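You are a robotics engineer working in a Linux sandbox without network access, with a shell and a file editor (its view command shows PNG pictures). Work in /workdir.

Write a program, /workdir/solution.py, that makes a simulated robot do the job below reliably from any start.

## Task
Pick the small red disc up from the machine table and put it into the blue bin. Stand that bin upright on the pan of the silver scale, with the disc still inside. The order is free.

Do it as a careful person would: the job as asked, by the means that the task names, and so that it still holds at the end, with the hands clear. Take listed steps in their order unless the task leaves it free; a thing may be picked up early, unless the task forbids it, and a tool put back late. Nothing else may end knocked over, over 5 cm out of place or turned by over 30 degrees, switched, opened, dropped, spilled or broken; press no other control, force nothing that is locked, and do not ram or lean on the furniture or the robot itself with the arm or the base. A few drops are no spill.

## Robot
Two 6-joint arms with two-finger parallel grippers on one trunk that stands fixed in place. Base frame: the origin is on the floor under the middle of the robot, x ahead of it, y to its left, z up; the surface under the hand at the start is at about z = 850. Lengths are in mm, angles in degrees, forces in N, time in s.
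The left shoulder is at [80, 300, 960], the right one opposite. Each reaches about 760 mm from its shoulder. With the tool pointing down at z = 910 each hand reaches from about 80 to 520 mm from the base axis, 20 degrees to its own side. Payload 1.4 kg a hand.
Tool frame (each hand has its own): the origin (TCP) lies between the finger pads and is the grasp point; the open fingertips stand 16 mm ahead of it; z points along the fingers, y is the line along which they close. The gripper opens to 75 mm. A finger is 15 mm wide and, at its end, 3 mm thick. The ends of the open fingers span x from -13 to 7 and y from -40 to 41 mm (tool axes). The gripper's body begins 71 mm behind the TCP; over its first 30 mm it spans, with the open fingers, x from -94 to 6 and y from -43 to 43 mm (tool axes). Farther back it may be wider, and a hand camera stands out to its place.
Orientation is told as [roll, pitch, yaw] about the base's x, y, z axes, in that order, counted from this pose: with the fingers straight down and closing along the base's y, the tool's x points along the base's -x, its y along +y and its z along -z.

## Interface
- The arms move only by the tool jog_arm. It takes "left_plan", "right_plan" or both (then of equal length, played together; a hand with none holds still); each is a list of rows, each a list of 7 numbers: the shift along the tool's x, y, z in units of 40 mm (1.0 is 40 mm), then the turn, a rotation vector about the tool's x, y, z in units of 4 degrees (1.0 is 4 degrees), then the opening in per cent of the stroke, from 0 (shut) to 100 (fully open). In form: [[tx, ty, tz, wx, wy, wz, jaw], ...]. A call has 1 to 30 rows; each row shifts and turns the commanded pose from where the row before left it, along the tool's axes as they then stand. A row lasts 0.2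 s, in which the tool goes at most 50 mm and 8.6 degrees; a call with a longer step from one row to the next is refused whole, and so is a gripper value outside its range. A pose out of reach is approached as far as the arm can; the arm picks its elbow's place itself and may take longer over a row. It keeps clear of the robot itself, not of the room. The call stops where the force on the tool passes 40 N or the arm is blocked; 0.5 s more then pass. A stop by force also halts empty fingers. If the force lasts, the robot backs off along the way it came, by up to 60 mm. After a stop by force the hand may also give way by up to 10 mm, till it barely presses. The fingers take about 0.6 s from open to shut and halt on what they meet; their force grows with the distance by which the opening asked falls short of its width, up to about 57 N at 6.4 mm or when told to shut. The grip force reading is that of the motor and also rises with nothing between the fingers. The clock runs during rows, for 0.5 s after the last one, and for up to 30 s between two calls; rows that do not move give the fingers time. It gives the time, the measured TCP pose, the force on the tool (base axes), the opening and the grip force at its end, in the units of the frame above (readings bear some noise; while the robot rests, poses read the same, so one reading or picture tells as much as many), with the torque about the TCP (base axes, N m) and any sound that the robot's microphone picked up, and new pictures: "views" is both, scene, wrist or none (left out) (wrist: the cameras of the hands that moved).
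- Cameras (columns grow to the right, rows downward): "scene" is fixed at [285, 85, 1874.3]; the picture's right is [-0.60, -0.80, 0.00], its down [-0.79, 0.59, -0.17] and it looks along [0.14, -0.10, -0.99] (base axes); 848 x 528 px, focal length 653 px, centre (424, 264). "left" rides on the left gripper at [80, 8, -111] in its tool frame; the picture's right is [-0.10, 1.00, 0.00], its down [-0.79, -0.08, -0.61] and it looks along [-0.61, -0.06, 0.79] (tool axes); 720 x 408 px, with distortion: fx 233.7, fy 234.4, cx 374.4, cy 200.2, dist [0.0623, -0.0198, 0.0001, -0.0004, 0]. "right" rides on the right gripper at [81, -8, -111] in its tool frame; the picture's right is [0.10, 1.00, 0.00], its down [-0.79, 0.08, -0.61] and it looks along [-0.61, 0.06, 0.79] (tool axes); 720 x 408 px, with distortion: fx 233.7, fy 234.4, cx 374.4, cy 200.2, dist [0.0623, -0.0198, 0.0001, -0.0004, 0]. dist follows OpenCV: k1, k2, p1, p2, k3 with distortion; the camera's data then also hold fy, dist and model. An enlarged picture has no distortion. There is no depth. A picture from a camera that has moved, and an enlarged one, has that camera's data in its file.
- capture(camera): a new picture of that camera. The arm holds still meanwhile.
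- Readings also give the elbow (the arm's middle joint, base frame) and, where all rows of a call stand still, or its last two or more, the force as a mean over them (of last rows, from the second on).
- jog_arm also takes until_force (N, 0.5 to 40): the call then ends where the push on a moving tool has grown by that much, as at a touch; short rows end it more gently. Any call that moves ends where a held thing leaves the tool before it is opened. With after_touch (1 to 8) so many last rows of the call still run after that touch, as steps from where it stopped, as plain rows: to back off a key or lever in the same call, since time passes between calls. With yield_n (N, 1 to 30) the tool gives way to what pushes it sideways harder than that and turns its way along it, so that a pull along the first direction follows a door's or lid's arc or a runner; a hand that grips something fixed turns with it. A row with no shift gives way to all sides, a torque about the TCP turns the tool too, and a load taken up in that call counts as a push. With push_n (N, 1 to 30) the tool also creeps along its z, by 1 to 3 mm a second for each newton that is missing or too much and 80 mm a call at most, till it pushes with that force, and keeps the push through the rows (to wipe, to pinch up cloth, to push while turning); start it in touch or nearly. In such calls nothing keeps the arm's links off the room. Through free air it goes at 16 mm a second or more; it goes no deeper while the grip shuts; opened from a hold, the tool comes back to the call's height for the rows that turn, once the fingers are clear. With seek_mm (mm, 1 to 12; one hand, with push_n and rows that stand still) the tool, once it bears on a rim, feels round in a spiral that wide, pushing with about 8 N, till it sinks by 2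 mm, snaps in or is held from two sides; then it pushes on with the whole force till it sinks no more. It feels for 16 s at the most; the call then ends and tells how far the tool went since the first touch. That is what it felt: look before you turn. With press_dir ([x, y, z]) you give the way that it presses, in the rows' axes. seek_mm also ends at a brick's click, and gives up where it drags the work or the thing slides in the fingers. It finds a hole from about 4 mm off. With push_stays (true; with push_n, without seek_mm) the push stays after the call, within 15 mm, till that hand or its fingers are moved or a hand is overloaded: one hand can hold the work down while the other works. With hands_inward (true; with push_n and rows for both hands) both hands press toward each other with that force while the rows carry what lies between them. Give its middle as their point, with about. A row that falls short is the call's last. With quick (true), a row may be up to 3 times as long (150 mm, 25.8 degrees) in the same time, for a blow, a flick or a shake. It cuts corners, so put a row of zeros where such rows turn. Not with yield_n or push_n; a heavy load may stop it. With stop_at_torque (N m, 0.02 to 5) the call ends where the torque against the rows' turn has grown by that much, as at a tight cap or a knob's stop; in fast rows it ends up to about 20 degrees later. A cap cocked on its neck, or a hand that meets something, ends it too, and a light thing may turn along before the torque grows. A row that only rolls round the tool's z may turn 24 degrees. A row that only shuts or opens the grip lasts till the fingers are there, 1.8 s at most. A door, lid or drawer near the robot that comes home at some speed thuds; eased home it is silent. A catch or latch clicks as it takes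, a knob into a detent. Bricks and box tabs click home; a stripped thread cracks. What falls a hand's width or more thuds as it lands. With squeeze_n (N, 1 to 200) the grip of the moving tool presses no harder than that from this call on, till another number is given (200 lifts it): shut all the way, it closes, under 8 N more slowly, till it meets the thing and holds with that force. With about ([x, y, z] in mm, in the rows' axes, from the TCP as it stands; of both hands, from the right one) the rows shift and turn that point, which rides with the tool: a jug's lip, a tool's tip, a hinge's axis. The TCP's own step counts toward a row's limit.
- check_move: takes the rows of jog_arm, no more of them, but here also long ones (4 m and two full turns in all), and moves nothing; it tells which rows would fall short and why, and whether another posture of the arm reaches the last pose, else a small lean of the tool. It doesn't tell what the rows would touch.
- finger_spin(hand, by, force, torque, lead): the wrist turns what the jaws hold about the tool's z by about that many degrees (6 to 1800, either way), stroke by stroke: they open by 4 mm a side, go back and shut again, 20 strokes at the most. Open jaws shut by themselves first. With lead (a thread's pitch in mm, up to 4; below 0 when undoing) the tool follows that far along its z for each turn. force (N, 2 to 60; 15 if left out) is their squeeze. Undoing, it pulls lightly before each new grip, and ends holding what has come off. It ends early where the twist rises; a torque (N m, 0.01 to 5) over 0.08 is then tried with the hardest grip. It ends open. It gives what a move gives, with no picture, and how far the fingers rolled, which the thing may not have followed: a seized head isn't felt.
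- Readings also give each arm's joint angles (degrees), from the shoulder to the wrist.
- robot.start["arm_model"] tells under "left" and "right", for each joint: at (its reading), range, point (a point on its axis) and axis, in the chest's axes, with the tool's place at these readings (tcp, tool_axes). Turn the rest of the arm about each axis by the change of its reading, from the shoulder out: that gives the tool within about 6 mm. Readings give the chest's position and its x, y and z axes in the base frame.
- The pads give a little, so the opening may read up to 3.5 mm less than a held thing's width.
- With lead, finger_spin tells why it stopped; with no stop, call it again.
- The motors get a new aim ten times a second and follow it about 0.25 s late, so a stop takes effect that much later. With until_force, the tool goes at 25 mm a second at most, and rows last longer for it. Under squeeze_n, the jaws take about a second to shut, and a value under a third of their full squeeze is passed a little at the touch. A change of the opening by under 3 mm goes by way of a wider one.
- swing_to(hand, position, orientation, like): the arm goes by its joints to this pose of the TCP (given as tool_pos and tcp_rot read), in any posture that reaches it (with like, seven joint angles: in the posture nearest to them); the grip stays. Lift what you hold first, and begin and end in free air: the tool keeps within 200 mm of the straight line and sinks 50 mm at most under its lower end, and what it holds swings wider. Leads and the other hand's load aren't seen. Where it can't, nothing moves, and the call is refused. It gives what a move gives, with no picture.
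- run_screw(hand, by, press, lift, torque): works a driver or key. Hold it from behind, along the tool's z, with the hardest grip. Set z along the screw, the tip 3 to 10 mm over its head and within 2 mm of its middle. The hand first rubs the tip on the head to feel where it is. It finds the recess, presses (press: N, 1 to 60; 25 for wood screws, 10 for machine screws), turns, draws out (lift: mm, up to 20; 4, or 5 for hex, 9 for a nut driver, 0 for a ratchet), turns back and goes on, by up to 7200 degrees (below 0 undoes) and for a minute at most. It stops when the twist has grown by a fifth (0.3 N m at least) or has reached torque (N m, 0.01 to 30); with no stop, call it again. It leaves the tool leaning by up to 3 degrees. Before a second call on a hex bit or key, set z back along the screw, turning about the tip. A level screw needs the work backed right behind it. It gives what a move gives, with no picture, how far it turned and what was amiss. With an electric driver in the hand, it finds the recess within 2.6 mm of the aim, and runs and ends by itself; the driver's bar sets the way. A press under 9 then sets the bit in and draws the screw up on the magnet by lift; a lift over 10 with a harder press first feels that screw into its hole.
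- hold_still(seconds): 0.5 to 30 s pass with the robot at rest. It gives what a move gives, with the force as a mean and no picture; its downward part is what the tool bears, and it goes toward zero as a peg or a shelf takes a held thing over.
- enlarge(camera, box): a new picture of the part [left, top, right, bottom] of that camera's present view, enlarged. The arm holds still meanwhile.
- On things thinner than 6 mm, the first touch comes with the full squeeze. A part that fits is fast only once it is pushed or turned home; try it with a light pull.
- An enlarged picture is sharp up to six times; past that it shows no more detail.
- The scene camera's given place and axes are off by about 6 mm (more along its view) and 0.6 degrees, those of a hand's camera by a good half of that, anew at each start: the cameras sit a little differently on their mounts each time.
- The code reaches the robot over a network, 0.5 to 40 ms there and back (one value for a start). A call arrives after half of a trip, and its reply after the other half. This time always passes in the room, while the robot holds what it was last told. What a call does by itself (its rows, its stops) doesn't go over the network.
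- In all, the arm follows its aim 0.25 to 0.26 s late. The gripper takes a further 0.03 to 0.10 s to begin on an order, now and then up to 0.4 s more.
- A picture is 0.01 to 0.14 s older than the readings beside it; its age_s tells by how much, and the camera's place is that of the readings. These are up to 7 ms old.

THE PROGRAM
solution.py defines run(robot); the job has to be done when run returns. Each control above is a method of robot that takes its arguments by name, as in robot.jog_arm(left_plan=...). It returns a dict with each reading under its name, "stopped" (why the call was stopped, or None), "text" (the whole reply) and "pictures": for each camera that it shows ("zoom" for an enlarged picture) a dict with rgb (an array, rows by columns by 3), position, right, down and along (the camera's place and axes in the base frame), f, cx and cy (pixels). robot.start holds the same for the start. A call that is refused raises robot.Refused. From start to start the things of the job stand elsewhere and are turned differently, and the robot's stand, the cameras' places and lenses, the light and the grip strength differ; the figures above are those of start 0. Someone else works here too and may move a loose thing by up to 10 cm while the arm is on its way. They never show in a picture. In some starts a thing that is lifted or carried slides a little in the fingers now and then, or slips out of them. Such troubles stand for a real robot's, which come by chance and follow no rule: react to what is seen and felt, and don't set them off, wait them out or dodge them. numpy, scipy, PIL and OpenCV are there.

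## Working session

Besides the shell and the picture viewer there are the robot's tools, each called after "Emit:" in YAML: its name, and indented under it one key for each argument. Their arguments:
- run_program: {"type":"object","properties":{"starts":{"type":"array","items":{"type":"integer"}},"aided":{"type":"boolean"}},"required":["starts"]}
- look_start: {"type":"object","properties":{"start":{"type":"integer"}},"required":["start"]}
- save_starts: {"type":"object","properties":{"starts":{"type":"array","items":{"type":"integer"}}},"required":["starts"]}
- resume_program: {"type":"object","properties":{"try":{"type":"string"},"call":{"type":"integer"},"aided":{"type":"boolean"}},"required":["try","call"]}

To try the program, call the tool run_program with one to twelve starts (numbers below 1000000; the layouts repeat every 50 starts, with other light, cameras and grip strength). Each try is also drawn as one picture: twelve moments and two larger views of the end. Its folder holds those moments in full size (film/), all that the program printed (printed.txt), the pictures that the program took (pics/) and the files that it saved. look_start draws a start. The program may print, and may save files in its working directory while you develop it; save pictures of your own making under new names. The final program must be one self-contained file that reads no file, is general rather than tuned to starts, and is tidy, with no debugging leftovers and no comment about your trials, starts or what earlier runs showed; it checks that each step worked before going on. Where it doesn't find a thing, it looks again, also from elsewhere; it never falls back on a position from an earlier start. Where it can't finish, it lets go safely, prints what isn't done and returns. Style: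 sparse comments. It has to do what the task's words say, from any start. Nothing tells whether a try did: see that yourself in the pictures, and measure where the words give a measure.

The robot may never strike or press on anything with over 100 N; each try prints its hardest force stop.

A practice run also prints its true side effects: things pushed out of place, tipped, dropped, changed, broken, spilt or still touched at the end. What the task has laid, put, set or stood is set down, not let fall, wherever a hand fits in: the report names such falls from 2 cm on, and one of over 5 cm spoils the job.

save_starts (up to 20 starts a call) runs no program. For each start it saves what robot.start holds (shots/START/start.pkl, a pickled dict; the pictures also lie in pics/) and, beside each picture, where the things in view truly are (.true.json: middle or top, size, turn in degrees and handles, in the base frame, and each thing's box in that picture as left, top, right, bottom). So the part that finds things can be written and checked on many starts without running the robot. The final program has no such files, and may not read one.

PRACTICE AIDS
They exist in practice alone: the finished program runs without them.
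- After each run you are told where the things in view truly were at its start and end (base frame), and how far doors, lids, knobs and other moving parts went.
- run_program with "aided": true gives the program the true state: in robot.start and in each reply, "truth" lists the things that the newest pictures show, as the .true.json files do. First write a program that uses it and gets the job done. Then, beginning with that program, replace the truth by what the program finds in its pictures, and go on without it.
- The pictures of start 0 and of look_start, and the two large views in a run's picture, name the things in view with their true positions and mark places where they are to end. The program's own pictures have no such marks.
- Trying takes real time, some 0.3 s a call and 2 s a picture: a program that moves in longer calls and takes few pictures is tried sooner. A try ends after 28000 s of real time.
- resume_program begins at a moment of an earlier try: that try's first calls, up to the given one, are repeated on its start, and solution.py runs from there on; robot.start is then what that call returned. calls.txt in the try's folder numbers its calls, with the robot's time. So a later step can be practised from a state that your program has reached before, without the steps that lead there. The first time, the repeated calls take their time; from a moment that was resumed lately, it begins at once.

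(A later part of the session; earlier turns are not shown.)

Emit:
run_program:
  starts: [103,105,106,108,113,119,120,126,132,133,136,137]
  aided: true

```text
start 103: the program ran to its end; ended at 118 s after 90 calls; force stops 0; side effects: none; picture: runs/028_start103/film.png
truly, at the start (base frame, mm): red disc middle [632.0, 150.0, 852.0], turned -90.0 degrees; blue bin middle [534.0, 4.0, 889.0], turned -1.0 degrees; parts scale pan top [650.0, -210.0, 868.0], turned -90.0 degrees; parts scale tare button middle [546.0, -265.0, 869.0], slid to -0.0 (shut 0.0, open 2.0); black disc middle [592.0, 270.0, 852.0], turned -90.0 degrees; parts scale middle [632.0, -210.0, 859.0], turned -90.0 degrees; first cupboard door middle [309.0, 231.0, 470.0], turned to 0.0 degrees (shut 0.0, open 110.0)
truly, at the end (base frame, mm): red disc middle [646.0, -218.0, 873.0], turned -147.0 degrees; blue bin middle [661.0, -211.0, 907.0], turned -73.0 degrees; parts scale pan top [650.0, -210.0, 868.0], turned -90.0 degrees; parts scale tare button middle [546.0, -265.0, 869.0], slid to -0.0 (shut 0.0, open 2.0); black disc middle [592.0, 270.0, 852.0], turned -90.0 degrees; parts scale middle [632.0, -210.0, 859.0], turned -90.0 degrees
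truly, parts that move: parts scale tare button slides from 0 (shut) to 2 (open) mm: -0 at the start, -0 to -0 on the way, -0 at the end; first cupboard door turns from 0 (shut) to 110 (open) degrees: 0 at the start, 0 to 0 on the way, 0 at the end; bin drawer slides from 0 (shut) to 170 (open) mm: 0 at the start, 0 to 0 on the way, 0 at the end
Done: the bin stands on the pan of the scale with the disc inside.

start 105: the program ran to its end; ended at 178 s after 118 calls; force stops 0; side effects: none; picture: runs/028_start105/film.png
truly, at the start (base frame, mm): red disc middle [497.0, 216.0, 852.0], turned 97.0 degrees; blue bin middle [516.0, -15.0, 889.0], turned -163.0 degrees; parts scale pan top [812.0, -93.0, 868.0], turned -45.0 degrees; black disc middle [431.0, 205.0, 852.0], turned -45.0 degrees; parts scale tare button middle [777.0, -206.0, 869.0], slid to -0.0 (shut 0.0, open 2.0); parts scale middle [799.0, -106.0, 859.0], turned -45.0 degrees
truly, at the end (base frame, mm): red disc middle [804.0, -114.0, 873.0], turned 48.0 degrees; blue bin middle [803.0, -97.0, 907.0], turned -59.0 degrees; parts scale pan top [812.0, -93.0, 868.0], turned -45.0 degrees; black disc middle [431.0, 205.0, 852.0], turned -45.0 degrees
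truly, parts that move: parts scale tare button slides from 0 (shut) to 2 (open) mm: -0 at the start, -0 to -0 on the way, -0 at the end; first cupboard door turns from 0 (shut) to 110 (open) degrees: 0 at the start, 0 to 0 on the way, 0 at the end; bin drawer slides from 0 (shut) to 170 (open) mm: 0 at the start, 0 to 0 on the way, 0 at the end
Done: the bin stands on the pan of the scale with the disc inside.

start 106: the program ran to its end; ended at 123 s after 89 calls; force stops 0; side effects: none; picture: runs/028_start106/film.png
truly, at the start (base frame, mm): red disc middle [504.0, -38.0, 852.0], turned -8.0 degrees; blue bin middle [435.0, -170.0, 889.0], turned -11.0 degrees; parts scale pan top [508.0, -349.0, 868.0], turned -90.0 degrees; black disc middle [450.0, 131.0, 852.0], turned -90.0 degrees; parts scale middle [490.0, -349.0, 859.0], turned -90.0 degrees; first cupboard door middle [309.0, 231.0, 470.0], turned to 0.0 degrees (shut 0.0, open 110.0); second cupboard door middle [309.0, -141.0, 470.0], turned to 0.0 degrees (shut 0.0, open 110.0)
truly, at the end (base frame, mm): red disc middle [512.0, -359.0, 873.0], turned -37.0 degrees; blue bin middle [503.0, -347.0, 907.0], turned 1.0 degrees; parts scale pan top [508.0, -349.0, 868.0], turned -90.0 degrees; parts scale tare button middle [404.0, -404.0, 869.0], slid to -0.0 (shut 0.0, open 2.0); parts scale middle [490.0, -349.0, 859.0], turned -90.0 degrees; black disc middle [450.0, 131.0, 852.0], turned -90.0 degrees
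truly, parts that move: first cupboard door turns from 0 (shut) to 110 (open) degrees: 0 at the start, 0 to 0 on the way, 0 at the end; second cupboard door turns from 0 (shut) to 110 (open) degrees: 0 at the start, 0 to 0 on the way, 0 at the end; parts scale tare button slides from 0 (shut) to 2 (open) mm: -0 at the start, -0 to -0 on the way, -0 at the end; bin drawer slides from 0 (shut) to 170 (open) mm: 0 at the start, 0 to 0 on the way, 0 at the end; suction pen button slides from 0 (shut) to 3 (open) mm: -0 at the start, -0 to -0 on the way, -0 at the end; top machine drawer slides from 0 (shut) to 360 (open) mm: 0 at the start, 0 to 0 on the way, 0 at the end
Looking again: the bin is no longer where it was.
Done: the bin stands on the pan of the scale with the disc inside.

start 108: the program ran to its end; ended at 141 s after 106 calls; force stops 0; side effects: none; picture: runs/028_start108/film.png
truly, at the start (base frame, mm): red disc middle [367.0, 10.0, 852.0], turned -8.0 degrees; blue bin middle [527.0, -38.0, 889.0], turned 148.0 degrees; parts scale pan top [508.0, -304.0, 868.0], turned -90.0 degrees; black disc middle [450.0, 176.0, 852.0], turned -90.0 degrees; parts scale middle [490.0, -304.0, 859.0], turned -90.0 degrees; first cupboard door middle [309.0, 231.0, 470.0], turned to 0.0 degrees (shut 0.0, open 110.0); second cupboard door middle [309.0, -141.0, 470.0], turned to 0.0 degrees (shut 0.0, open 110.0)
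truly, at the end (base frame, mm): red disc middle [523.0, -288.0, 873.0], turned -73.0 degrees; blue bin middle [508.0, -302.0, 907.0], turned 165.0 degrees; parts scale pan top [508.0, -304.0, 868.0], turned -90.0 degrees; parts scale tare button middle [404.0, -359.0, 869.0], slid to -0.0 (shut 0.0, open 2.0); parts scale middle [490.0, -304.0, 859.0], turned -90.0 degrees; black disc middle [450.0, 176.0, 852.0], turned -90.0 degrees
truly, parts that move: first cupboard door turns from 0 (shut) to 110 (open) degrees: 0 at the start, 0 to 0 on the way, 0 at the end; second cupboard door turns from 0 (shut) to 110 (open) degrees: 0 at the start, 0 to 0 on the way, 0 at the end; parts scale tare button slides from 0 (shut) to 2 (open) mm: -0 at the start, -0 to -0 on the way, -0 at the end; bin drawer slides from 0 (shut) to 170 (open) mm: 0 at the start, 0 to 0 on the way, 0 at the end
Looking again: the disc is no longer where it was.
Done: the bin stands on the pan of the scale with the disc inside.

start 113: the program ran to its end; ended at 133 s after 94 calls; force stops 0; side effects: none; picture: runs/028_start113/film.png
truly, at the start (base frame, mm): red disc middle [524.0, 127.0, 852.0], turned 66.0 degrees; blue bin middle [642.0, 0.0, 889.0], turned -90.0 degrees; parts scale pan top [659.0, -210.0, 868.0], turned -90.0 degrees; parts scale tare button middle [555.0, -265.0, 869.0], slid to -0.0 (shut 0.0, open 2.0); black disc middle [601.0, 270.0, 852.0], turned -90.0 degrees; parts scale middle [641.0, -210.0, 859.0], turned -90.0 degrees
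truly, at the end (base frame, mm): red disc middle [671.0, -207.0, 873.0], turned 74.0 degrees; blue bin middle [664.0, -209.0, 907.0], turned -90.0 degrees; parts scale pan top [659.0, -210.0, 868.0], turned -90.0 degrees; parts scale tare button middle [555.0, -265.0, 869.0], slid to -0.0 (shut 0.0, open 2.0); black disc middle [601.0, 270.0, 852.0], turned -90.0 degrees
truly, parts that move: parts scale tare button slides from 0 (shut) to 2 (open) mm: -0 at the start, -0 to -0 on the way, -0 at the end; bin drawer slides from 0 (shut) to 170 (open) mm: 0 at the start, 0 to 0 on the way, 0 at the end
Looking again: the bin is no longer where it was.
Done: the bin stands on the pan of the scale with the disc inside.

start 119: the program ran to its end; ended at 144 s after 111 calls; force stops 0; side effects: none; picture: runs/028_start119/film.png
truly, at the start (base frame, mm): red disc middle [642.0, 200.0, 852.0], turned -90.0 degrees; blue bin middle [523.0, 81.0, 889.0], turned 34.0 degrees; parts scale pan top [660.0, -160.0, 868.0], turned -90.0 degrees; parts scale tare button middle [556.0, -215.0, 869.0], slid to -0.0 (shut 0.0, open 2.0); black disc middle [602.0, 320.0, 852.0], turned -90.0 degrees; parts scale middle [642.0, -160.0, 859.0], turned -90.0 degrees; first cupboard door middle [309.0, 281.0, 470.0], turned to 0.0 degrees (shut 0.0, open 110.0)
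truly, at the end (base frame, mm): red disc middle [658.0, -192.0, 873.0], turned -63.0 degrees; blue bin middle [662.0, -171.0, 907.0], turned 17.0 degrees; parts scale pan top [660.0, -160.0, 868.0], turned -90.0 degrees; black disc middle [602.0, 320.0, 852.0], turned -90.0 degrees; parts scale tare button middle [556.0, -215.0, 869.0], slid to -0.0 (shut 0.0, open 2.0); top machine drawer middle [429.0, -695.0, 692.0], slid to 0.0 (shut 0.0, open 360.0)
truly, parts that move: parts scale tare button slides from 0 (shut) to 2 (open) mm: -0 at the start, -0 to -0 on the way, -0 at the end; first cupboard door turns from 0 (shut) to 110 (open) degrees: 0 at the start, 0 to 0 on the way, 0 at the end; top machine drawer slides from 0 (shut) to 360 (open) mm: 0 at the start, 0 to 0 on the way, 0 at the end; bin drawer slides from 0 (shut) to 170 (open) mm: 0 at the start, 0 to 0 on the way, 0 at the end
Looking again: the left hand was stopped: it fell short.
Done: the bin stands on the pan of the scale with the disc inside.

start 120: the program ran to its end; ended at 134 s after 104 calls; force stops 0; side effects: none; picture: runs/028_start120/film.png
truly, at the start (base frame, mm): red disc middle [518.0, 97.0, 852.0], turned -68.0 degrees; blue bin middle [414.0, -110.0, 889.0], turned -148.0 degrees; parts scale pan top [508.0, -313.0, 868.0], turned -90.0 degrees; black disc middle [450.0, 167.0, 852.0], turned -90.0 degrees; parts scale middle [490.0, -313.0, 859.0], turned -90.0 degrees; first cupboard door middle [309.0, 231.0, 470.0], turned to 0.0 degrees (shut 0.0, open 110.0); second cupboard door middle [309.0, -141.0, 470.0], turned to 0.0 degrees (shut 0.0, open 110.0)
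truly, at the end (base frame, mm): red disc middle [504.0, -321.0, 873.0], turned -59.0 degrees; blue bin middle [504.0, -315.0, 907.0], turned -164.0 degrees; parts scale pan top [508.0, -313.0, 868.0], turned -90.0 degrees; parts scale tare button middle [404.0, -368.0, 869.0], slid to -0.0 (shut 0.0, open 2.0); parts scale middle [490.0, -313.0, 859.0], turned -90.0 degrees; black disc middle [450.0, 167.0, 852.0], turned -90.0 degrees
truly, parts that move: first cupboard door turns from 0 (shut) to 110 (open) degrees: 0 at the start, 0 to 0 on the way, 0 at the end; second cupboard door turns from 0 (shut) to 110 (open) degrees: 0 at the start, 0 to 0 on the way, 0 at the end; parts scale tare button slides from 0 (shut) to 2 (open) mm: -0 at the start, -0 to -0 on the way, -0 at the end; bin drawer slides from 0 (shut) to 170 (open) mm: 0 at the start, 0 to 0 on the way, 0 at the end
Looking again: the disc is no longer where it was.
Looking again: the bin is no longer where it was.
Done: the bin stands on the pan of the scale with the disc inside.

start 126: the program ran to its end; ended at 127 s after 94 calls; force stops 0; side effects: none; picture: runs/028_start126/film.png
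truly, at the start (base frame, mm): red disc middle [591.0, 117.0, 852.0], turned 13.0 degrees; blue bin middle [545.0, 20.0, 889.0], turned 90.0 degrees; parts scale pan top [658.0, -194.0, 868.0], turned -90.0 degrees; parts scale tare button middle [554.0, -249.0, 869.0], slid to -0.0 (shut 0.0, open 2.0); black disc middle [600.0, 286.0, 852.0], turned -90.0 degrees; parts scale middle [640.0, -194.0, 859.0], turned -90.0 degrees; second cupboard door middle [459.0, -191.0, 470.0], turned to 0.0 degrees (shut 0.0, open 110.0); first cupboard door middle [459.0, 181.0, 470.0], turned to 0.0 degrees (shut 0.0, open 110.0)
truly, at the end (base frame, mm): red disc middle [676.0, -200.0, 873.0], turned -3.0 degrees; blue bin middle [658.0, -192.0, 907.0], turned 90.0 degrees; parts scale pan top [658.0, -194.0, 868.0], turned -90.0 degrees; parts scale tare button middle [554.0, -249.0, 869.0], slid to -0.0 (shut 0.0, open 2.0); black disc middle [600.0, 286.0, 852.0], turned -90.0 degrees
truly, parts that move: parts scale tare button slides from 0 (shut) to 2 (open) mm: -0 at the start, -0 to -0 on the way, -0 at the end; second cupboard door turns from 0 (shut) to 110 (open) degrees: 0 at the start, 0 to 0 on the way, 0 at the end; first cupboard door turns from 0 (shut) to 110 (open) degrees: 0 at the start, 0 to 0 on the way, 0 at the end; bin drawer slides from 0 (shut) to 170 (open) mm: 0 at the start, 0 to 0 on the way, 0 at the end
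Done: the bin stands on the pan of the scale with the disc inside.

start 132: the program ran to its end; ended at 115 s after 82 calls; force stops 0; side effects: none; picture: runs/028_start132/film.png
truly, at the start (base frame, mm): red disc middle [489.0, 8.0, 852.0], turned -111.0 degrees; blue bin middle [536.0, -112.0, 889.0], turned 17.0 degrees; parts scale pan top [558.0, -297.0, 868.0], turned -90.0 degrees; parts scale tare button middle [454.0, -352.0, 869.0], slid to -0.0 (shut 0.0, open 2.0); parts scale middle [540.0, -297.0, 859.0], turned -90.0 degrees; black disc middle [500.0, 183.0, 852.0], turned -90.0 degrees; first cupboard door middle [359.0, 231.0, 470.0], turned to 0.0 degrees (shut 0.0, open 110.0); second cupboard door middle [359.0, -141.0, 470.0], turned to 0.0 degrees (shut 0.0, open 110.0)
truly, at the end (base frame, mm): red disc middle [572.0, -306.0, 873.0], turned -82.0 degrees; blue bin middle [562.0, -296.0, 907.0], turned 0.0 degrees; parts scale pan top [558.0, -297.0, 868.0], turned -90.0 degrees; parts scale tare button middle [454.0, -352.0, 869.0], slid to -0.0 (shut 0.0, open 2.0); parts scale middle [540.0, -297.0, 859.0], turned -90.0 degrees; black disc middle [500.0, 183.0, 852.0], turned -90.0 degrees
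truly, parts that move: parts scale tare button slides from 0 (shut) to 2 (open) mm: -0 at the start, -0 to -0 on the way, -0 at the end; first cupboard door turns from 0 (shut) to 110 (open) degrees: 0 at the start, 0 to 0 on the way, 0 at the end; second cupboard door turns from 0 (shut) to 110 (open) degrees: 0 at the start, 0 to 0 on the way, 0 at the end; bin drawer slides from 0 (shut) to 170 (open) mm: 0 at the start, 0 to 0 on the way, 0 at the end
Done: the bin stands on the pan of the scale with the disc inside.

start 133: the program ran to its end; ended at 126 s after 86 calls; force stops 0; side effects: none; picture: runs/028_start133/film.png
truly, at the start (base frame, mm): red disc middle [538.0, 195.0, 852.0], turned 164.0 degrees; blue bin middle [563.0, 12.0, 889.0], turned 103.0 degrees; parts scale pan top [672.0, -160.0, 868.0], turned -90.0 degrees; parts scale tare button middle [568.0, -215.0, 869.0], slid to -0.0 (shut 0.0, open 2.0); black disc middle [614.0, 320.0, 852.0], turned -90.0 degrees; parts scale middle [654.0, -160.0, 859.0], turned -90.0 degrees; first cupboard door middle [359.0, 281.0, 470.0], turned to 0.0 degrees (shut 0.0, open 110.0); top machine drawer middle [479.0, -695.0, 692.0], slid to 0.0 (shut 0.0, open 360.0)
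truly, at the end (base frame, mm): red disc middle [681.0, -173.0, 873.0], turned 86.0 degrees; blue bin middle [667.0, -164.0, 907.0], turned 90.0 degrees; parts scale pan top [672.0, -160.0, 868.0], turned -90.0 degrees; parts scale tare button middle [568.0, -215.0, 869.0], slid to -0.0 (shut 0.0, open 2.0); black disc middle [614.0, 320.0, 852.0], turned -90.0 degrees; top machine drawer middle [479.0, -695.0, 692.0], slid to 0.0 (shut 0.0, open 360.0)
truly, parts that move: parts scale tare button slides from 0 (shut) to 2 (open) mm: -0 at the start, -0 to -0 on the way, -0 at the end; first cupboard door turns from 0 (shut) to 110 (open) degrees: 0 at the start, 0 to 0 on the way, 0 at the end; top machine drawer slides from 0 (shut) to 360 (open) mm: 0 at the start, 0 to 0 on the way, 0 at the end; bin drawer slides from 0 (shut) to 170 (open) mm: 0 at the start, 0 to 0 on the way, 0 at the end; second cupboard door turns from 0 (shut) to 110 (open) degrees: 0 at the start, 0 to 0 on the way, 0 at the end
Looking again: the bin is no longer where it was.
Done: the bin stands on the pan of the scale with the disc inside.

start 136: the program ran to its end; ended at 191 s after 132 calls; force stops 0; side effects: none; picture: runs/028_start136/film.png
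truly, at the start (base frame, mm): red disc middle [630.0, 131.0, 852.0], turned 40.0 degrees; blue bin middle [494.0, 44.0, 889.0], turned 138.0 degrees; parts scale pan top [608.0, -177.0, 868.0], turned -90.0 degrees; parts scale tare button middle [504.0, -232.0, 869.0], slid to -0.0 (shut 0.0, open 2.0); black disc middle [550.0, 303.0, 852.0], turned -90.0 degrees; parts scale middle [590.0, -177.0, 859.0], turned -90.0 degrees; top machine drawer middle [529.0, -545.0, 692.0], slid to 0.0 (shut 0.0, open 360.0); first cupboard door middle [409.0, 431.0, 470.0], turned to 0.0 degrees (shut 0.0, open 110.0)
truly, at the end (base frame, mm): red disc middle [622.0, -167.0, 873.0], turned 46.0 degrees; blue bin middle [611.0, -176.0, 907.0], turned 165.0 degrees; parts scale pan top [608.0, -177.0, 868.0], turned -90.0 degrees; parts scale tare button middle [504.0, -232.0, 869.0], slid to -0.0 (shut 0.0, open 2.0); black disc middle [550.0, 303.0, 852.0], turned -90.0 degrees; top machine drawer middle [529.0, -545.0, 692.0], slid to 0.0 (shut 0.0, open 360.0); parts scale middle [590.0, -177.0, 859.0], turned -90.0 degrees
truly, parts that move: parts scale tare button slides from 0 (shut) to 2 (open) mm: -0 at the start, -0 to -0 on the way, -0 at the end; top machine drawer slides from 0 (shut) to 360 (open) mm: 0 at the start, 0 to 0 on the way, 0 at the end; first cupboard door turns from 0 (shut) to 110 (open) degrees: 0 at the start, 0 to 0 on the way, 0 at the end; bin drawer slides from 0 (shut) to 170 (open) mm: 0 at the start, 0 to 0 on the way, 0 at the end; second cupboard door turns from 0 (shut) to 110 (open) degrees: 0 at the start, 0 to 0 on the way, 0 at the end
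Looking again: the disc is no longer where it was.
Done: the bin stands on the pan of the scale with the disc inside.

start 137: the program ran to its end; ended at 112 s after 87 calls; force stops 0; side effects: none; picture: runs/028_start137/film.png
truly, at the start (base frame, mm): red disc middle [482.0, 199.0, 852.0], turned -22.0 degrees; blue bin middle [496.0, -37.0, 889.0], turned -18.0 degrees; parts scale pan top [446.0, -260.0, 868.0], turned -90.0 degrees; parts scale tare button middle [342.0, -315.0, 869.0], slid to -0.0 (shut 0.0, open 2.0); black disc middle [388.0, 220.0, 852.0], turned -90.0 degrees; parts scale middle [428.0, -260.0, 859.0], turned -90.0 degrees; second cupboard door middle [359.0, -191.0, 470.0], turned to 0.0 degrees (shut 0.0, open 110.0); first cupboard door middle [359.0, 181.0, 470.0], turned to 0.0 degrees (shut 0.0, open 110.0)
truly, at the end (base frame, mm): red disc middle [465.0, -266.0, 873.0], turned -12.0 degrees; blue bin middle [455.0, -257.0, 907.0], turned 1.0 degrees; parts scale pan top [446.0, -260.0, 868.0], turned -90.0 degrees; parts scale tare button middle [342.0, -315.0, 869.0], slid to -0.0 (shut 0.0, open 2.0); parts scale middle [428.0, -260.0, 859.0], turned -90.0 degrees; black disc middle [388.0, 220.0, 852.0], turned -90.0 degrees
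truly, parts that move: parts scale tare button slides from 0 (shut) to 2 (open) mm: -0 at the start, -0 to -0 on the way, -0 at the end; second cupboard door turns from 0 (shut) to 110 (open) degrees: 0 at the start, 0 to 0 on the way, 0 at the end; first cupboard door turns from 0 (shut) to 110 (open) degrees: 0 at the start, 0 to 0 on the way, 0 at the end; bin drawer slides from 0 (shut) to 170 (open) mm: 0 at the start, 0 to 0 on the way, 0 at the end
Done: the bin stands on the pan of the scale with the disc inside.
```

```bash
cd /workdir; python dev/brief.py 028; grep -n "fell short" -B22 -A6 runs/028_start119/log.txt | cut -c1-260
```

```text
028_start103 | disc left 6.8 o17/1 m(-2 2 z-2) o17/1 bin right 1.4 o16/2 | off 11 bin>=0.49 disc>=0.97 search>=0.97 F14 lens5
028_start105 | bin left 15.0 o11/1 disc left 0.4 o18/2 m(0 0 z0) o10/2 bin right 13.8 o19/2 | off 10 bin>=0.62 disc>=0.98 search>=0.92 F18 lens6
028_start106 | disc right 1.7 o6/2 R:the bin moved(bin 80 disc 0) bin right -1.0 o10/1 disc right 0.5 o6/1 m(4 0 z-0) o11/2 | off 4 bin>=0.50 disc>=0.95 search>=0.90 F14 lens3
028_start108 | disc left 2.7 o13/2 R:the disc moved(bin 0 disc 66) disc right 2.7 o8/3 m(-0 0 z-0) o11/3 bin right 0.3 o11/4 | off 1 bin>=0.48 disc>=0.99 search>=0.97 F16 lens5
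028_start113 | bin left 7.0 o73/7 R:the bin moved(bin 82 disc 0) disc left 4.5 o8/1 m(2 -1 z0) o6/1 bin right 0.7 o10/3 | off 6 bin>=0.66 disc>=0.97 search>=0.76 F14 lens4
028_start119 | disc left 1.9 o16/4 OOR OOR m(-9 -2 z0) OOR m(0 -1 z0) o20/8 OOR R:with disc the left hand was stopped: it fell o5/7 SWING bin right 2.3 o23/4 | off 14 bin>=0.41 disc>=0.98 search>=0.95 F14 lens4
028_start120 | disc left 1.8 o39/4 R:the disc moved(bin 0 disc 0) disc left 1.9 o46/8 R:the bin moved(bin 0 disc 0) disc left 1.9 o37/5 m(-1 -1 z-1) o45/5 bin right 0.3 o17/5 | off 4 bin>=0.43 disc>=0.98 search>=0.93 F14 lens4
028_start126 | disc left 7.9 o19/3 m(-2 5 z-1) o24/3 bin right 0.7 o12/5 | off 1 bin>=0.66 disc>=0.99 search>=0.88 F15 lens3
028_start132 | disc right 4.3 o4/1 m(1 2 z-0) o2/2 bin right 0.5 o3/1 | off 11 bin>=0.31 disc>=0.90 search>=0.74 F13 lens4
028_start133 | bin right 5.2 o69/3 R:the bin moved(bin 69 disc 0) disc left 1.4 o22/3 m(2 1 z1) o22/3 bin right 2.0 o10/1 | off 6 bin>=0.49 disc>=0.98 search>=0.80 F16 lens6
028_start136 | disc left 3.3 o26/4 R:the disc moved(bin 0 disc 59) bin right 5.5 o19/5 disc left 3.6 o24/4 m(-2 0 z1) o22/5 bin right 0.7 o23/5 | off 5 bin>=0.46 disc>=0.86 search>=0.96 F14 lens5
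028_start137 | disc left 0.5 o6/1 m(1 -1 z0) o3/2 bin right 0.0 o8/4 | off 7 bin>=0.65 disc>=0.99 search>=0.89 F13 lens6
25-   left t 27.2 2 cmd [647.0 207.1 850.6  -8.2  27.5  -3.9] err [-15.4  -3.3  10.7   0.1  -0.4  -0.4] m-1 F [-9.3, 1.8, 4.8] op 67.8 0.1  
26-   left t 28.1 2 cmd [647.0 207.1 845.6  -8.2  27.5  -3.9] err [-15.8  -3.5  15.4   0.1  -0.4  -0.4] m-0 F [-3.3, 0.0, 7.8] op 67.8 0.0  
27-disc left [644.3 202.1 842.3] [-3.1  4.2  0.0] 0.99 81
28-   MISS [-8.7 -2.0] z 0.1 tilt 30
29-   left t 29.8 5 cmd [639.2 204.6 890.5  -8.0  29.6  -4.2] err [-12.8  -2.0 -25.8   0.1  -2.1  -0.3] m4 F [1.8, 0.6, -2.3] op 67.9 0.1  
30-   left t 31.0 3 cmd [643.2 203.8 870.6  -8.0  26.6  -4.2] err [-14.2  -2.9 -11.0   0.0  -1.4  -0.3] m-7 F [1.8, 0.8, 0.8] op 67.9 0.0  
31-   left t 31.9 3 cmd [655.9 206.4 880.5  -8.0  26.6  -4.2] err [-13.0  -6.1   2.4   0.1   2.5  -0.3] m-22 F [-1.4, 0.8, 2.4] op 67.9 0.1  [('left hand out of reach, approached as far as the arm can', "row 2 (row 2: the arm can't take that pose from this pos
32-disc left [637.8 199.7 841.7] [-3.1  4.0  0.0] 0.99 98
33-   left t 33.4 4 cmd [655.9 206.4 859.3  -7.9  29.1  -4.5] err [-13.6  -4.3   2.4  -0.0  -0.2   0.0] m-5 F [-3.8, -0.3, 1.7] op 67.8 0.0  
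34-   left t 34.5 2 cmd [655.9 206.4 854.3  -7.9  29.1  -4.5] err [-14.4  -5.0   7.1  -0.0  -0.4   0.1] m-4 F [2.4, -0.9, 4.9] op 67.9 0.0  
35-   left t 35.4 2 cmd [655.9 206.4 849.3  -7.9  29.1  -4.5] err [-15.2  -5.0  11.5  -0.1  -0.4   0.1] m-3 F [-0.8, 0.5, 7.2] op 67.9 0.1  
36-disc left [645.1 200.7 841.9] [-3.2  3.9  0.0] 0.98 88
37-   MISS [ 0.3 -1.3] z 0.3 tilt 30
38-   left t 37.0 4 cmd [655.9 206.4 849.3  -7.9  29.1  -4.5] err [-13.0  -5.8  11.1  -0.1   0.4   0.0] m-3 F [-2.3, -0.3, 5.1] op 38.9 57.0  
39-   left t 38.4 4 cmd [655.9 206.4 879.3  -7.9  29.1  -4.5] err [-17.8  -5.0 -11.1  -0.1  -2.0   0.0] m-11 F [-1.1, 0.0, 1.0] op 38.9 56.8  
40-   left t 42.2 16 cmd [531.4  73.7 978.5  37.3  29.5  -8.7] err [-12.9  -4.3 -10.3  -0.8  -2.2   1.9] m13 F [3.3, -0.3, 2.1] op 38.9 57.0  
41-bin left [506.6  68.7 847.9] [-2.0  3.6] 39.8 0.92 325 2
42-   offset [ -8.3 -17.7  -2.1] [-1.8  3.7  6.5]
43-   left t 44.2 4 cmd [523.6  70.1 948.4  41.3  27.5  -3.3] err [-15.7  -4.9  -7.1  -0.8  -2.2   2.0] m4 F [2.8, -0.5, 1.2] op 38.9 56.9  
44-   left t 45.5 3 cmd [537.8  74.5 954.8  41.3  27.5  -3.3] err [-20.8  -8.0 -15.8  -1.0  -2.1   2.0] m-8 F [5.7, -4.2, -0.1] op 38.9 56.9  [('left hand out of reach, approached as far as the arm can', 'row 3 (row 3: joint 4 at its end (1 is at the shoulder)
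45-bin left [509.8  73.5 848.5] [-1.3  3.6] 40.6 0.89 371 2
46-   left t 47.7 5 cmd [524.6  72.9 913.1  40.3  26.8   0.5] err [-24.2  -0.8 -24.6  -0.6  -0.8   2.0] m4 F [-1.0, 1.5, -1.7] op 38.9 57.2  
47:RETRY with disc the left hand was stopped: it fell short
48-   left t 50.7 12 cmd [592.3 326.5 973.4   2.9  28.0   0.0] err [-0.9 -4.5 13.4  0.4  2.1 -0.8] m13 F [-13.3, -1.6, -4.7] op 38.9 57.3  
49-search scene [495.4  71.2 863.6] [0.6 0.4] ['35 0.98', '-146 0.58', '35 0.98', '-146 0.58', '-146 0.61', '35 0.98'] 392
50-   upright 0.64
51-   left t 58.5 12 cmd [496.6  39.6 981.1  42.0  17.5 -12.1] err [-0.4 -2.2 13.6  0.2  0.6 -2.1] m13 F [-8.1, 6.8, -4.7] op 38.9 57.3  
52-bin left [499.4  66.8 846.9] [-2.0  4.6] 38.8 0.92 424 2
53-   offset [ 0.3 -4.2 -3.1] [-1.9  4.7  4.4]
```

```bash
cd /workdir && python dev/final.py && wc -l solution.py && sed -n 1,330p solution.py
```

```text
undefined set()
1370 lines; over 120: []
1369 solution.py
"""Puts the red disc into the blue bin and stands the bin on the pan of the scale.

The scene camera gives the layout, a hand's camera gives the last centimetres,
and the next step is always chosen from a fresh look at the table.
Poses are 4x4 matrices; lengths are in mm and angles in degrees.
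"""
import copy
import itertools
from contextlib import suppress
from dataclasses import dataclass, replace

import cv2
import numpy as np
from scipy.ndimage import map_coordinates
from scipy.optimize import least_squares, minimize
from scipy.spatial.transform import Rotation

HANDS = {"left": 1, "right": -1}
TABLE_Z = 850.0
PAN_Z = TABLE_Z + 18
STROKE = 75.0
MOST_STEPS = 16
DISC_RADIUS = 20.0
BIN_RIM, BIN_FLOOR = 76.0, 3.0
FINGERS_DOWN = np.diag([-1.0, 1.0, -1.0, 1.0])


class Retry(Exception):
    """A step did not work; the table has to be looked at anew."""


class GiveUp(Exception):
    """The job can't be finished."""


# ---------------------------------------------------------------- geometry

def pose(x=0, y=0, z=0, yaw=0, pitch=0, roll=0):
    values = np.stack(np.broadcast_arrays(x, y, z, roll, pitch, yaw), -1).astype(float)
    flat = values.reshape(-1, 6)
    out = np.tile(np.eye(4), (len(flat), 1, 1))
    out[:, :3, :3] = Rotation.from_euler("xyz", flat[:, 3:], degrees=True).as_matrix()
    out[:, :3, 3] = flat[:, :3]
    return out.reshape(values.shape[:-1] + (4, 4))


def tool(x=0, y=0, z=0, yaw=0, tilt=0, roll=0):
    """A tool pose; tilt swings the fingers from straight down toward the heading yaw."""
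    return pose(x, y, z, yaw, -np.asarray(tilt), roll) @ FINGERS_DOWN


def apply(T, points):
    return np.asarray(points, float) @ np.swapaxes(T[..., :3, :3], -1, -2) + T[..., None, :3, 3]


def shifted(T, by):
    by = np.asarray(by, float)
    step = np.zeros(by.shape[:-1] + (4, 4))
    step[..., :3, 3] = by
    return T + step


def turned(T, rotvec):
    """T turned about its own origin by a rotation vector in base axes."""
    out = T.copy()
    out[..., :3, :3] = Rotation.from_rotvec(rotvec, degrees=True).as_matrix() @ T[..., :3, :3]
    return out


def turn_between(A, B):
    return Rotation.from_matrix(B[:3, :3] @ A[:3, :3].T).as_rotvec(degrees=True)


def yaw_of(T):
    return np.degrees(np.arctan2(T[..., 1, 0], T[..., 0, 0]))


def tilt_of(T):
    return np.degrees(np.arccos(np.clip(T[..., 2, 2], -1, 1)))


def apart(A, B):
    return np.linalg.norm(A[..., :2, 3] - B[..., :2, 3], axis=-1)


def wrap(angle, period=360):
    return (angle + period / 2) % period - period / 2


def grid(*axes):
    return np.array(list(itertools.product(*axes)), float).T


def prism(x0, x1, profile):
    return np.array([(x, y, z) for x in (x0, x1) for y, z in profile], float)


def ring(radius, z, count=48):
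    a = np.linspace(0, 2 * np.pi, count, endpoint=False)
    return np.stack([radius * np.cos(a), radius * np.sin(a), np.full(count, float(z))], 1)


def chain(corners, spacing=9.0):
    corners = np.asarray(corners, float)
    return np.vstack([np.linspace(a, b, int(np.linalg.norm(b - a) / spacing) + 1, endpoint=False)
                      for a, b in zip(corners, np.roll(corners, -1, 0))])


def box_distance(points, low, high):
    q = np.maximum(np.asarray(low) - points, points - np.asarray(high))
    return np.linalg.norm(np.maximum(q, 0), axis=-1) + np.minimum(q.max(-1), 0)


# ---------------------------------------------------------------- shapes
# The bin's origin is under its middle, with the low front toward -y.
# The scale's origin is in the middle of the pan, with the display toward -x.

def bin_pieces():
    wall = prism(43, 45.2, [(59, 0), (62.4, 75.5), (-50.4, 75.5), (-64.4, 42), (-64.7, 6.5), (-48, 0)])
    rim = prism(43, 52, [(66.5, 75.5), (66.5, 65.7), (-53.4, 65.7), (-50.4, 75.7)])
    ledge = np.vstack([prism(43, 52, [(-51.4, 75), (-44.6, 68)]), prism(43, 47, [(-67, 40), (-62.4, 40.5)])])
    back = prism(-45, 45, [(59, 0), (62.4, 75.5), (57.5, 75.5), (57.5, 0)])
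    back_rim = prism(-52, 52, [(66.5, 75.8), (66.5, 65.7), (57.5, 65.7), (57.5, 75.8)])
    tub = prism(-45, 45, [(58, 0), (58, 37), (-64.7, 37), (-64.7, 6.5), (-48, 0)])
    label = prism(-41, 41, [(-67.7, 5.4), (-66.8, 40), (-60, 40), (-60, 5.4)])
    foot = prism(-49.6, 49.6, [(-45.5, 0), (-45.5, 1), (57, 1), (57, 0)])
    sides = [piece * [side, 1, 1] for piece in (wall, rim, ledge) for side in (1, -1)]
    return sides + [back, back_rim, tub, label, foot]


BIN = bin_pieces()
BIN_HULL = [np.vstack(BIN)]
BIN_BOX = (-52.5, -66.5, 0), (52.5, 66.5, BIN_RIM)
BIN_OUTLINE = chain([(-52.5, -66.5, 0), (52.5, -66.5, 0), (52.5, 66.5, 0), (-52.5, 66.5, 0)], 15)
DISC = [np.vstack([ring(20, 0.4), ring(20, 4.0), ring(19.2, 5.0)])]
SCALE_BOX = (-128, -85, -18), (92, 85, 0)
TARE_BUTTON = (-104, -55, 0)


def hand_points(opening):
    """Points along the edges of the fingers, the gripper's body and its camera."""
    profile = chain([(7, 16), (-6, 16), (-43, -29), (-63, -44), (-94, -52), (-94, -64), (7, -64)])
    thickness = np.interp(profile[:, 1], [-48, -5, 16], [26, 8, 3])
    fingers = [np.stack([profile[:, 0], side * (opening / 2 + t), profile[:, 1]], 1)
               for side in (1, -1) for t in (0 * thickness, thickness)]
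    body = chain([(8, -43, -68), (8, 43, -68), (-94, 43, -68), (-94, -43, -68)], 15)
    camera = grid((72, 102), (-20, 20), (-104, -134)).T
    stalk = np.linspace((0, 0, -116), (72, 0, -116), 5)
    return np.vstack(fingers + [body, camera, stalk])


def bin_distance(points):
    x, y, z = np.moveaxis(points, -1, 0)
    walls = np.minimum(43 - abs(x), 57.5 - y)
    tub = np.minimum(y + 62, (z - BIN_FLOOR) * 0.9 + (y + 39) * 0.45)
    cavity = np.minimum(walls, np.maximum(tub, z - 42))
    return np.maximum(box_distance(points, *BIN_BOX), cavity)


def disc_distance(points):
    radial = np.linalg.norm(points[..., :2], axis=-1) - DISC_RADIUS
    return np.maximum(radial, points[..., 2] - 5)


def scale_distance(points):
    return box_distance(points, *SCALE_BOX)


def clearance(poses, points, distance, where):
    return distance(apply(np.linalg.inv(where) @ poses, points)).min(-1)


def gap_to(bins, point):
    return box_distance(apply(np.linalg.inv(bins), [point])[..., 0, :], *BIN_BOX)


def on_scale(scale, points):
    return scale_distance(apply(np.linalg.inv(scale), points) * [1, 1, 0]) <= 0


# ---------------------------------------------------------------- reach

def shoulder(hand):
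    return np.array([60.0, 300.0 * HANDS[hand], 960.0])


def heading(hand, T):
    x, y, _ = T[:3, 3] - shoulder(hand)
    return np.degrees(np.arctan2(y, x))


def reach(hand, T):
    """How far a pose stays inside the arm's limits, in mm; a degree of a joint counts as 2 mm."""
    upper, fore, wrist, palm, offset = 264.0, 252.2, 73.9, 166.4, 44.0
    x, z = T[..., :3, 0], T[..., :3, 2]
    joint = T[..., :3, 3] - palm * z - offset * x - shoulder(hand)
    out = joint * [1, 1, 0]
    radius = np.linalg.norm(out, axis=-1)
    out = out / radius[..., None]
    up = np.array([0.0, 0.0, 1.0])
    pitch = np.arctan2((z * out).sum(-1), -z[..., 2])
    sideways = np.arcsin(np.clip((z * np.cross(up, out)).sum(-1), -1, 1))
    r, h = radius - 20 - wrist * np.sin(pitch), joint[..., 2] + wrist * np.cos(pitch)
    span = np.hypot(r, h)
    elbow = np.arccos(np.clip((span ** 2 - upper ** 2 - fore ** 2) / (2 * upper * fore), -1, 1))
    lift = np.arctan2(r, h) - np.arctan2(fore * np.sin(elbow), upper + fore * np.cos(elbow))
    bend = np.degrees(np.pi - pitch - lift - elbow) - 13.75
    rest = -(out * np.cos(pitch)[..., None] + up * np.sin(pitch)[..., None])
    roll = np.degrees(np.arccos(np.clip((x * rest).sum(-1), -1, 1)))
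    angles = np.minimum.reduce([88 - abs(bend), 118 - roll, 80 - np.degrees(abs(sideways)), 150 - np.degrees(elbow)])
    return np.minimum(upper + fore - span, 2 * angles)


def leaned(hand, T, margin=12.0, most=60):
    """The pose with the fingers swung outward just enough to be within reach."""
    out = (T[:3, 3] - shoulder(hand)) * [1, 1, 0]
    axis = np.cross(out, [0, 0, 1]) / np.linalg.norm(out)
    options = turned(np.tile(T, (most + 1, 1, 1)), np.arange(most + 1)[:, None] * axis)
    return options[np.argmax(np.minimum(reach(hand, options), margin))]


# ---------------------------------------------------------------- planning
# Every choice is the cheapest of many candidates; an impossible one costs infinity.

PICK_OPENING, RELEASE_OPENING, WALL_OPENING = 68.0, 48.0, 56.0
RELEASE_HEIGHT = 5.0
CARRY_HEIGHT = 42.0
FREE_DEPTH = 50.0  # the machine begins this far behind the middle of the pan
EXTRA_STEP_COST, DEAD_END_COST = 4.0, 60.0


@dataclass
class Layout:
    bin: np.ndarray = None
    scale: np.ndarray = None
    disc: np.ndarray = None
    others: tuple = ()
    table: tuple = ()  # points where things have been seen standing

    def footprints(self):
        return *apply(self.bin, BIN_OUTLINE), *apply(self.disc, DISC[0]), *apply(self.scale, SCALE_BOX)

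    def disc_in_bin(self):
        x, y, _ = apply(np.linalg.inv(self.bin), [self.disc[:3, 3]])[0]
        return abs(x) < 45 and -64 < y < 59

    def bin_on_pan(self, slack=22):
        return apart(self.bin, self.scale) < slack and tilt_of(self.bin) < 6


@dataclass
class Choice:
    cost: float = np.inf
    hand: "Hand" = None
    grip: np.ndarray = None
    goal: np.ndarray = None


def cheapest(choices):
    return min(choices, key=lambda choice: choice.cost, default=Choice())


def shortfall(value, least, wanted):
    """0 at the wanted value or over it, 1 at the least, infinite below that."""
    return np.where(value < least, np.inf, np.clip((wanted - value) / (wanted - least), 0, 1) ** 2)


def reach_cost(hand, T):
    return 4 * shortfall(hand.reach(T), 6, 35)


def failure_cost(hand, T):
    """Makes an attitude of the hand dearer for each time that it has failed."""
    return sum(0.7 * ((T[..., :3, :3] * failed[:3, :3]).sum((-2, -1)) > 2.9) for failed in hand.failures)


def pad_zone(tilt):
    """From where to where the fingertips can pinch the disc's rim, counted ahead of their lowest corner."""
    slope = np.tan(np.radians(tilt))
    return 1 - 4 * slope, 1 + np.minimum(13, 4 / slope)


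def tips_at(x, y, z, yaw, tilt, roll=0):
    """Tool poses that pinch the disc at x, y with the fingertips' lowest corner at height z."""
    T = tool(0, 0, 0, yaw, tilt, roll)
    corners = apply(T, grid((7, -6), (-23, 23), (16,)).T)
    ahead = np.mean(pad_zone(tilt), 0)
    pinch = apply(T, [(7, 0, 16)])[..., 0, :] + pose(yaw=yaw)[..., :3, 0] * ahead[..., None]
    shift = np.broadcast_arrays(x - pinch[..., 0], y - pinch[..., 1], z - corners[..., 2].min(-1))
    return shifted(T, np.stack(shift, -1))


def room_cost(T, points, layout):
    """The cost of coming close to the table with the camera, or to another thing with any part."""
    cost = shortfall(apply(T, points[points[:, 0] > 60])[..., 2].min(-1) - layout.disc[2, 3], 14, 35)
    near = [(bin_distance, layout.bin, 9, 30)] + [(disc_distance, other, 5, 18) for other in layout.others]
    if layout.disc[2, 3] < PAN_Z:
        near.append((scale_distance, layout.scale, 6, 20))
    for distance, where, least, wanted in near:
        cost = cost + 2 * shortfall(clearance(T, points, distance, where), least, wanted)
    return cost


def plan_pick(hand, layout):
    """How this hand best takes the disc; the grip is given in base axes from the disc's foot."""
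    yaw, tilt = grid(range(-170, 171, 10), range(10, 46, 5))
    grips = tips_at(0, 0, 0, yaw, tilt)
    T = shifted(grips, layout.disc[:3, 3])
    cost = reach_cost(hand, T) + ((tilt - 14) / 16) ** 2 + (wrap(yaw - heading(hand.name, layout.disc)) / 90) ** 2
    line_of_sight = np.linspace((80, 0, -111), (7, 0, 16), 16)
    cost += 2 * shortfall(clearance(T, line_of_sight, bin_distance, layout.bin), 10, 26) + failure_cost(hand, T)
    within = np.isfinite(cost)
    points = hand_points(PICK_OPENING)
    cost[within] += np.max([room_cost(T[within] @ pose(z=-back), points, layout) for back in (0, 30, 60, 90)], 0)
    return Choice(cost.min(), hand, grips[cost.argmin()])


def release_poses():
    """For each attitude of the hand, the roomiest place to put the disc down in the bin."""
    points = hand_points(RELEASE_OPENING)
    x, y = grid(np.arange(-14, 15, 2), np.arange(-16, 31, 7.5))
    poses, costs = [], []
    for yaw, tilt, roll in grid((0, 180), (15, 20, 25, 30), range(-24, 25, 8)).T:
        T = tips_at(x, y, BIN_FLOOR + RELEASE_HEIGHT, yaw, tilt, roll)
        room = bin_distance(apply(T, points[points[:, 2] < -5])).min(-1)
        best = np.argmax(np.minimum(room, 23 - abs(x)) - 0.01 * abs(y - 5))
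        poses.append(T[best])
        costs.append(3 * shortfall(room[best], 5, 11) + (roll / 24) ** 2)
    return np.array(poses), np.array(costs)
```

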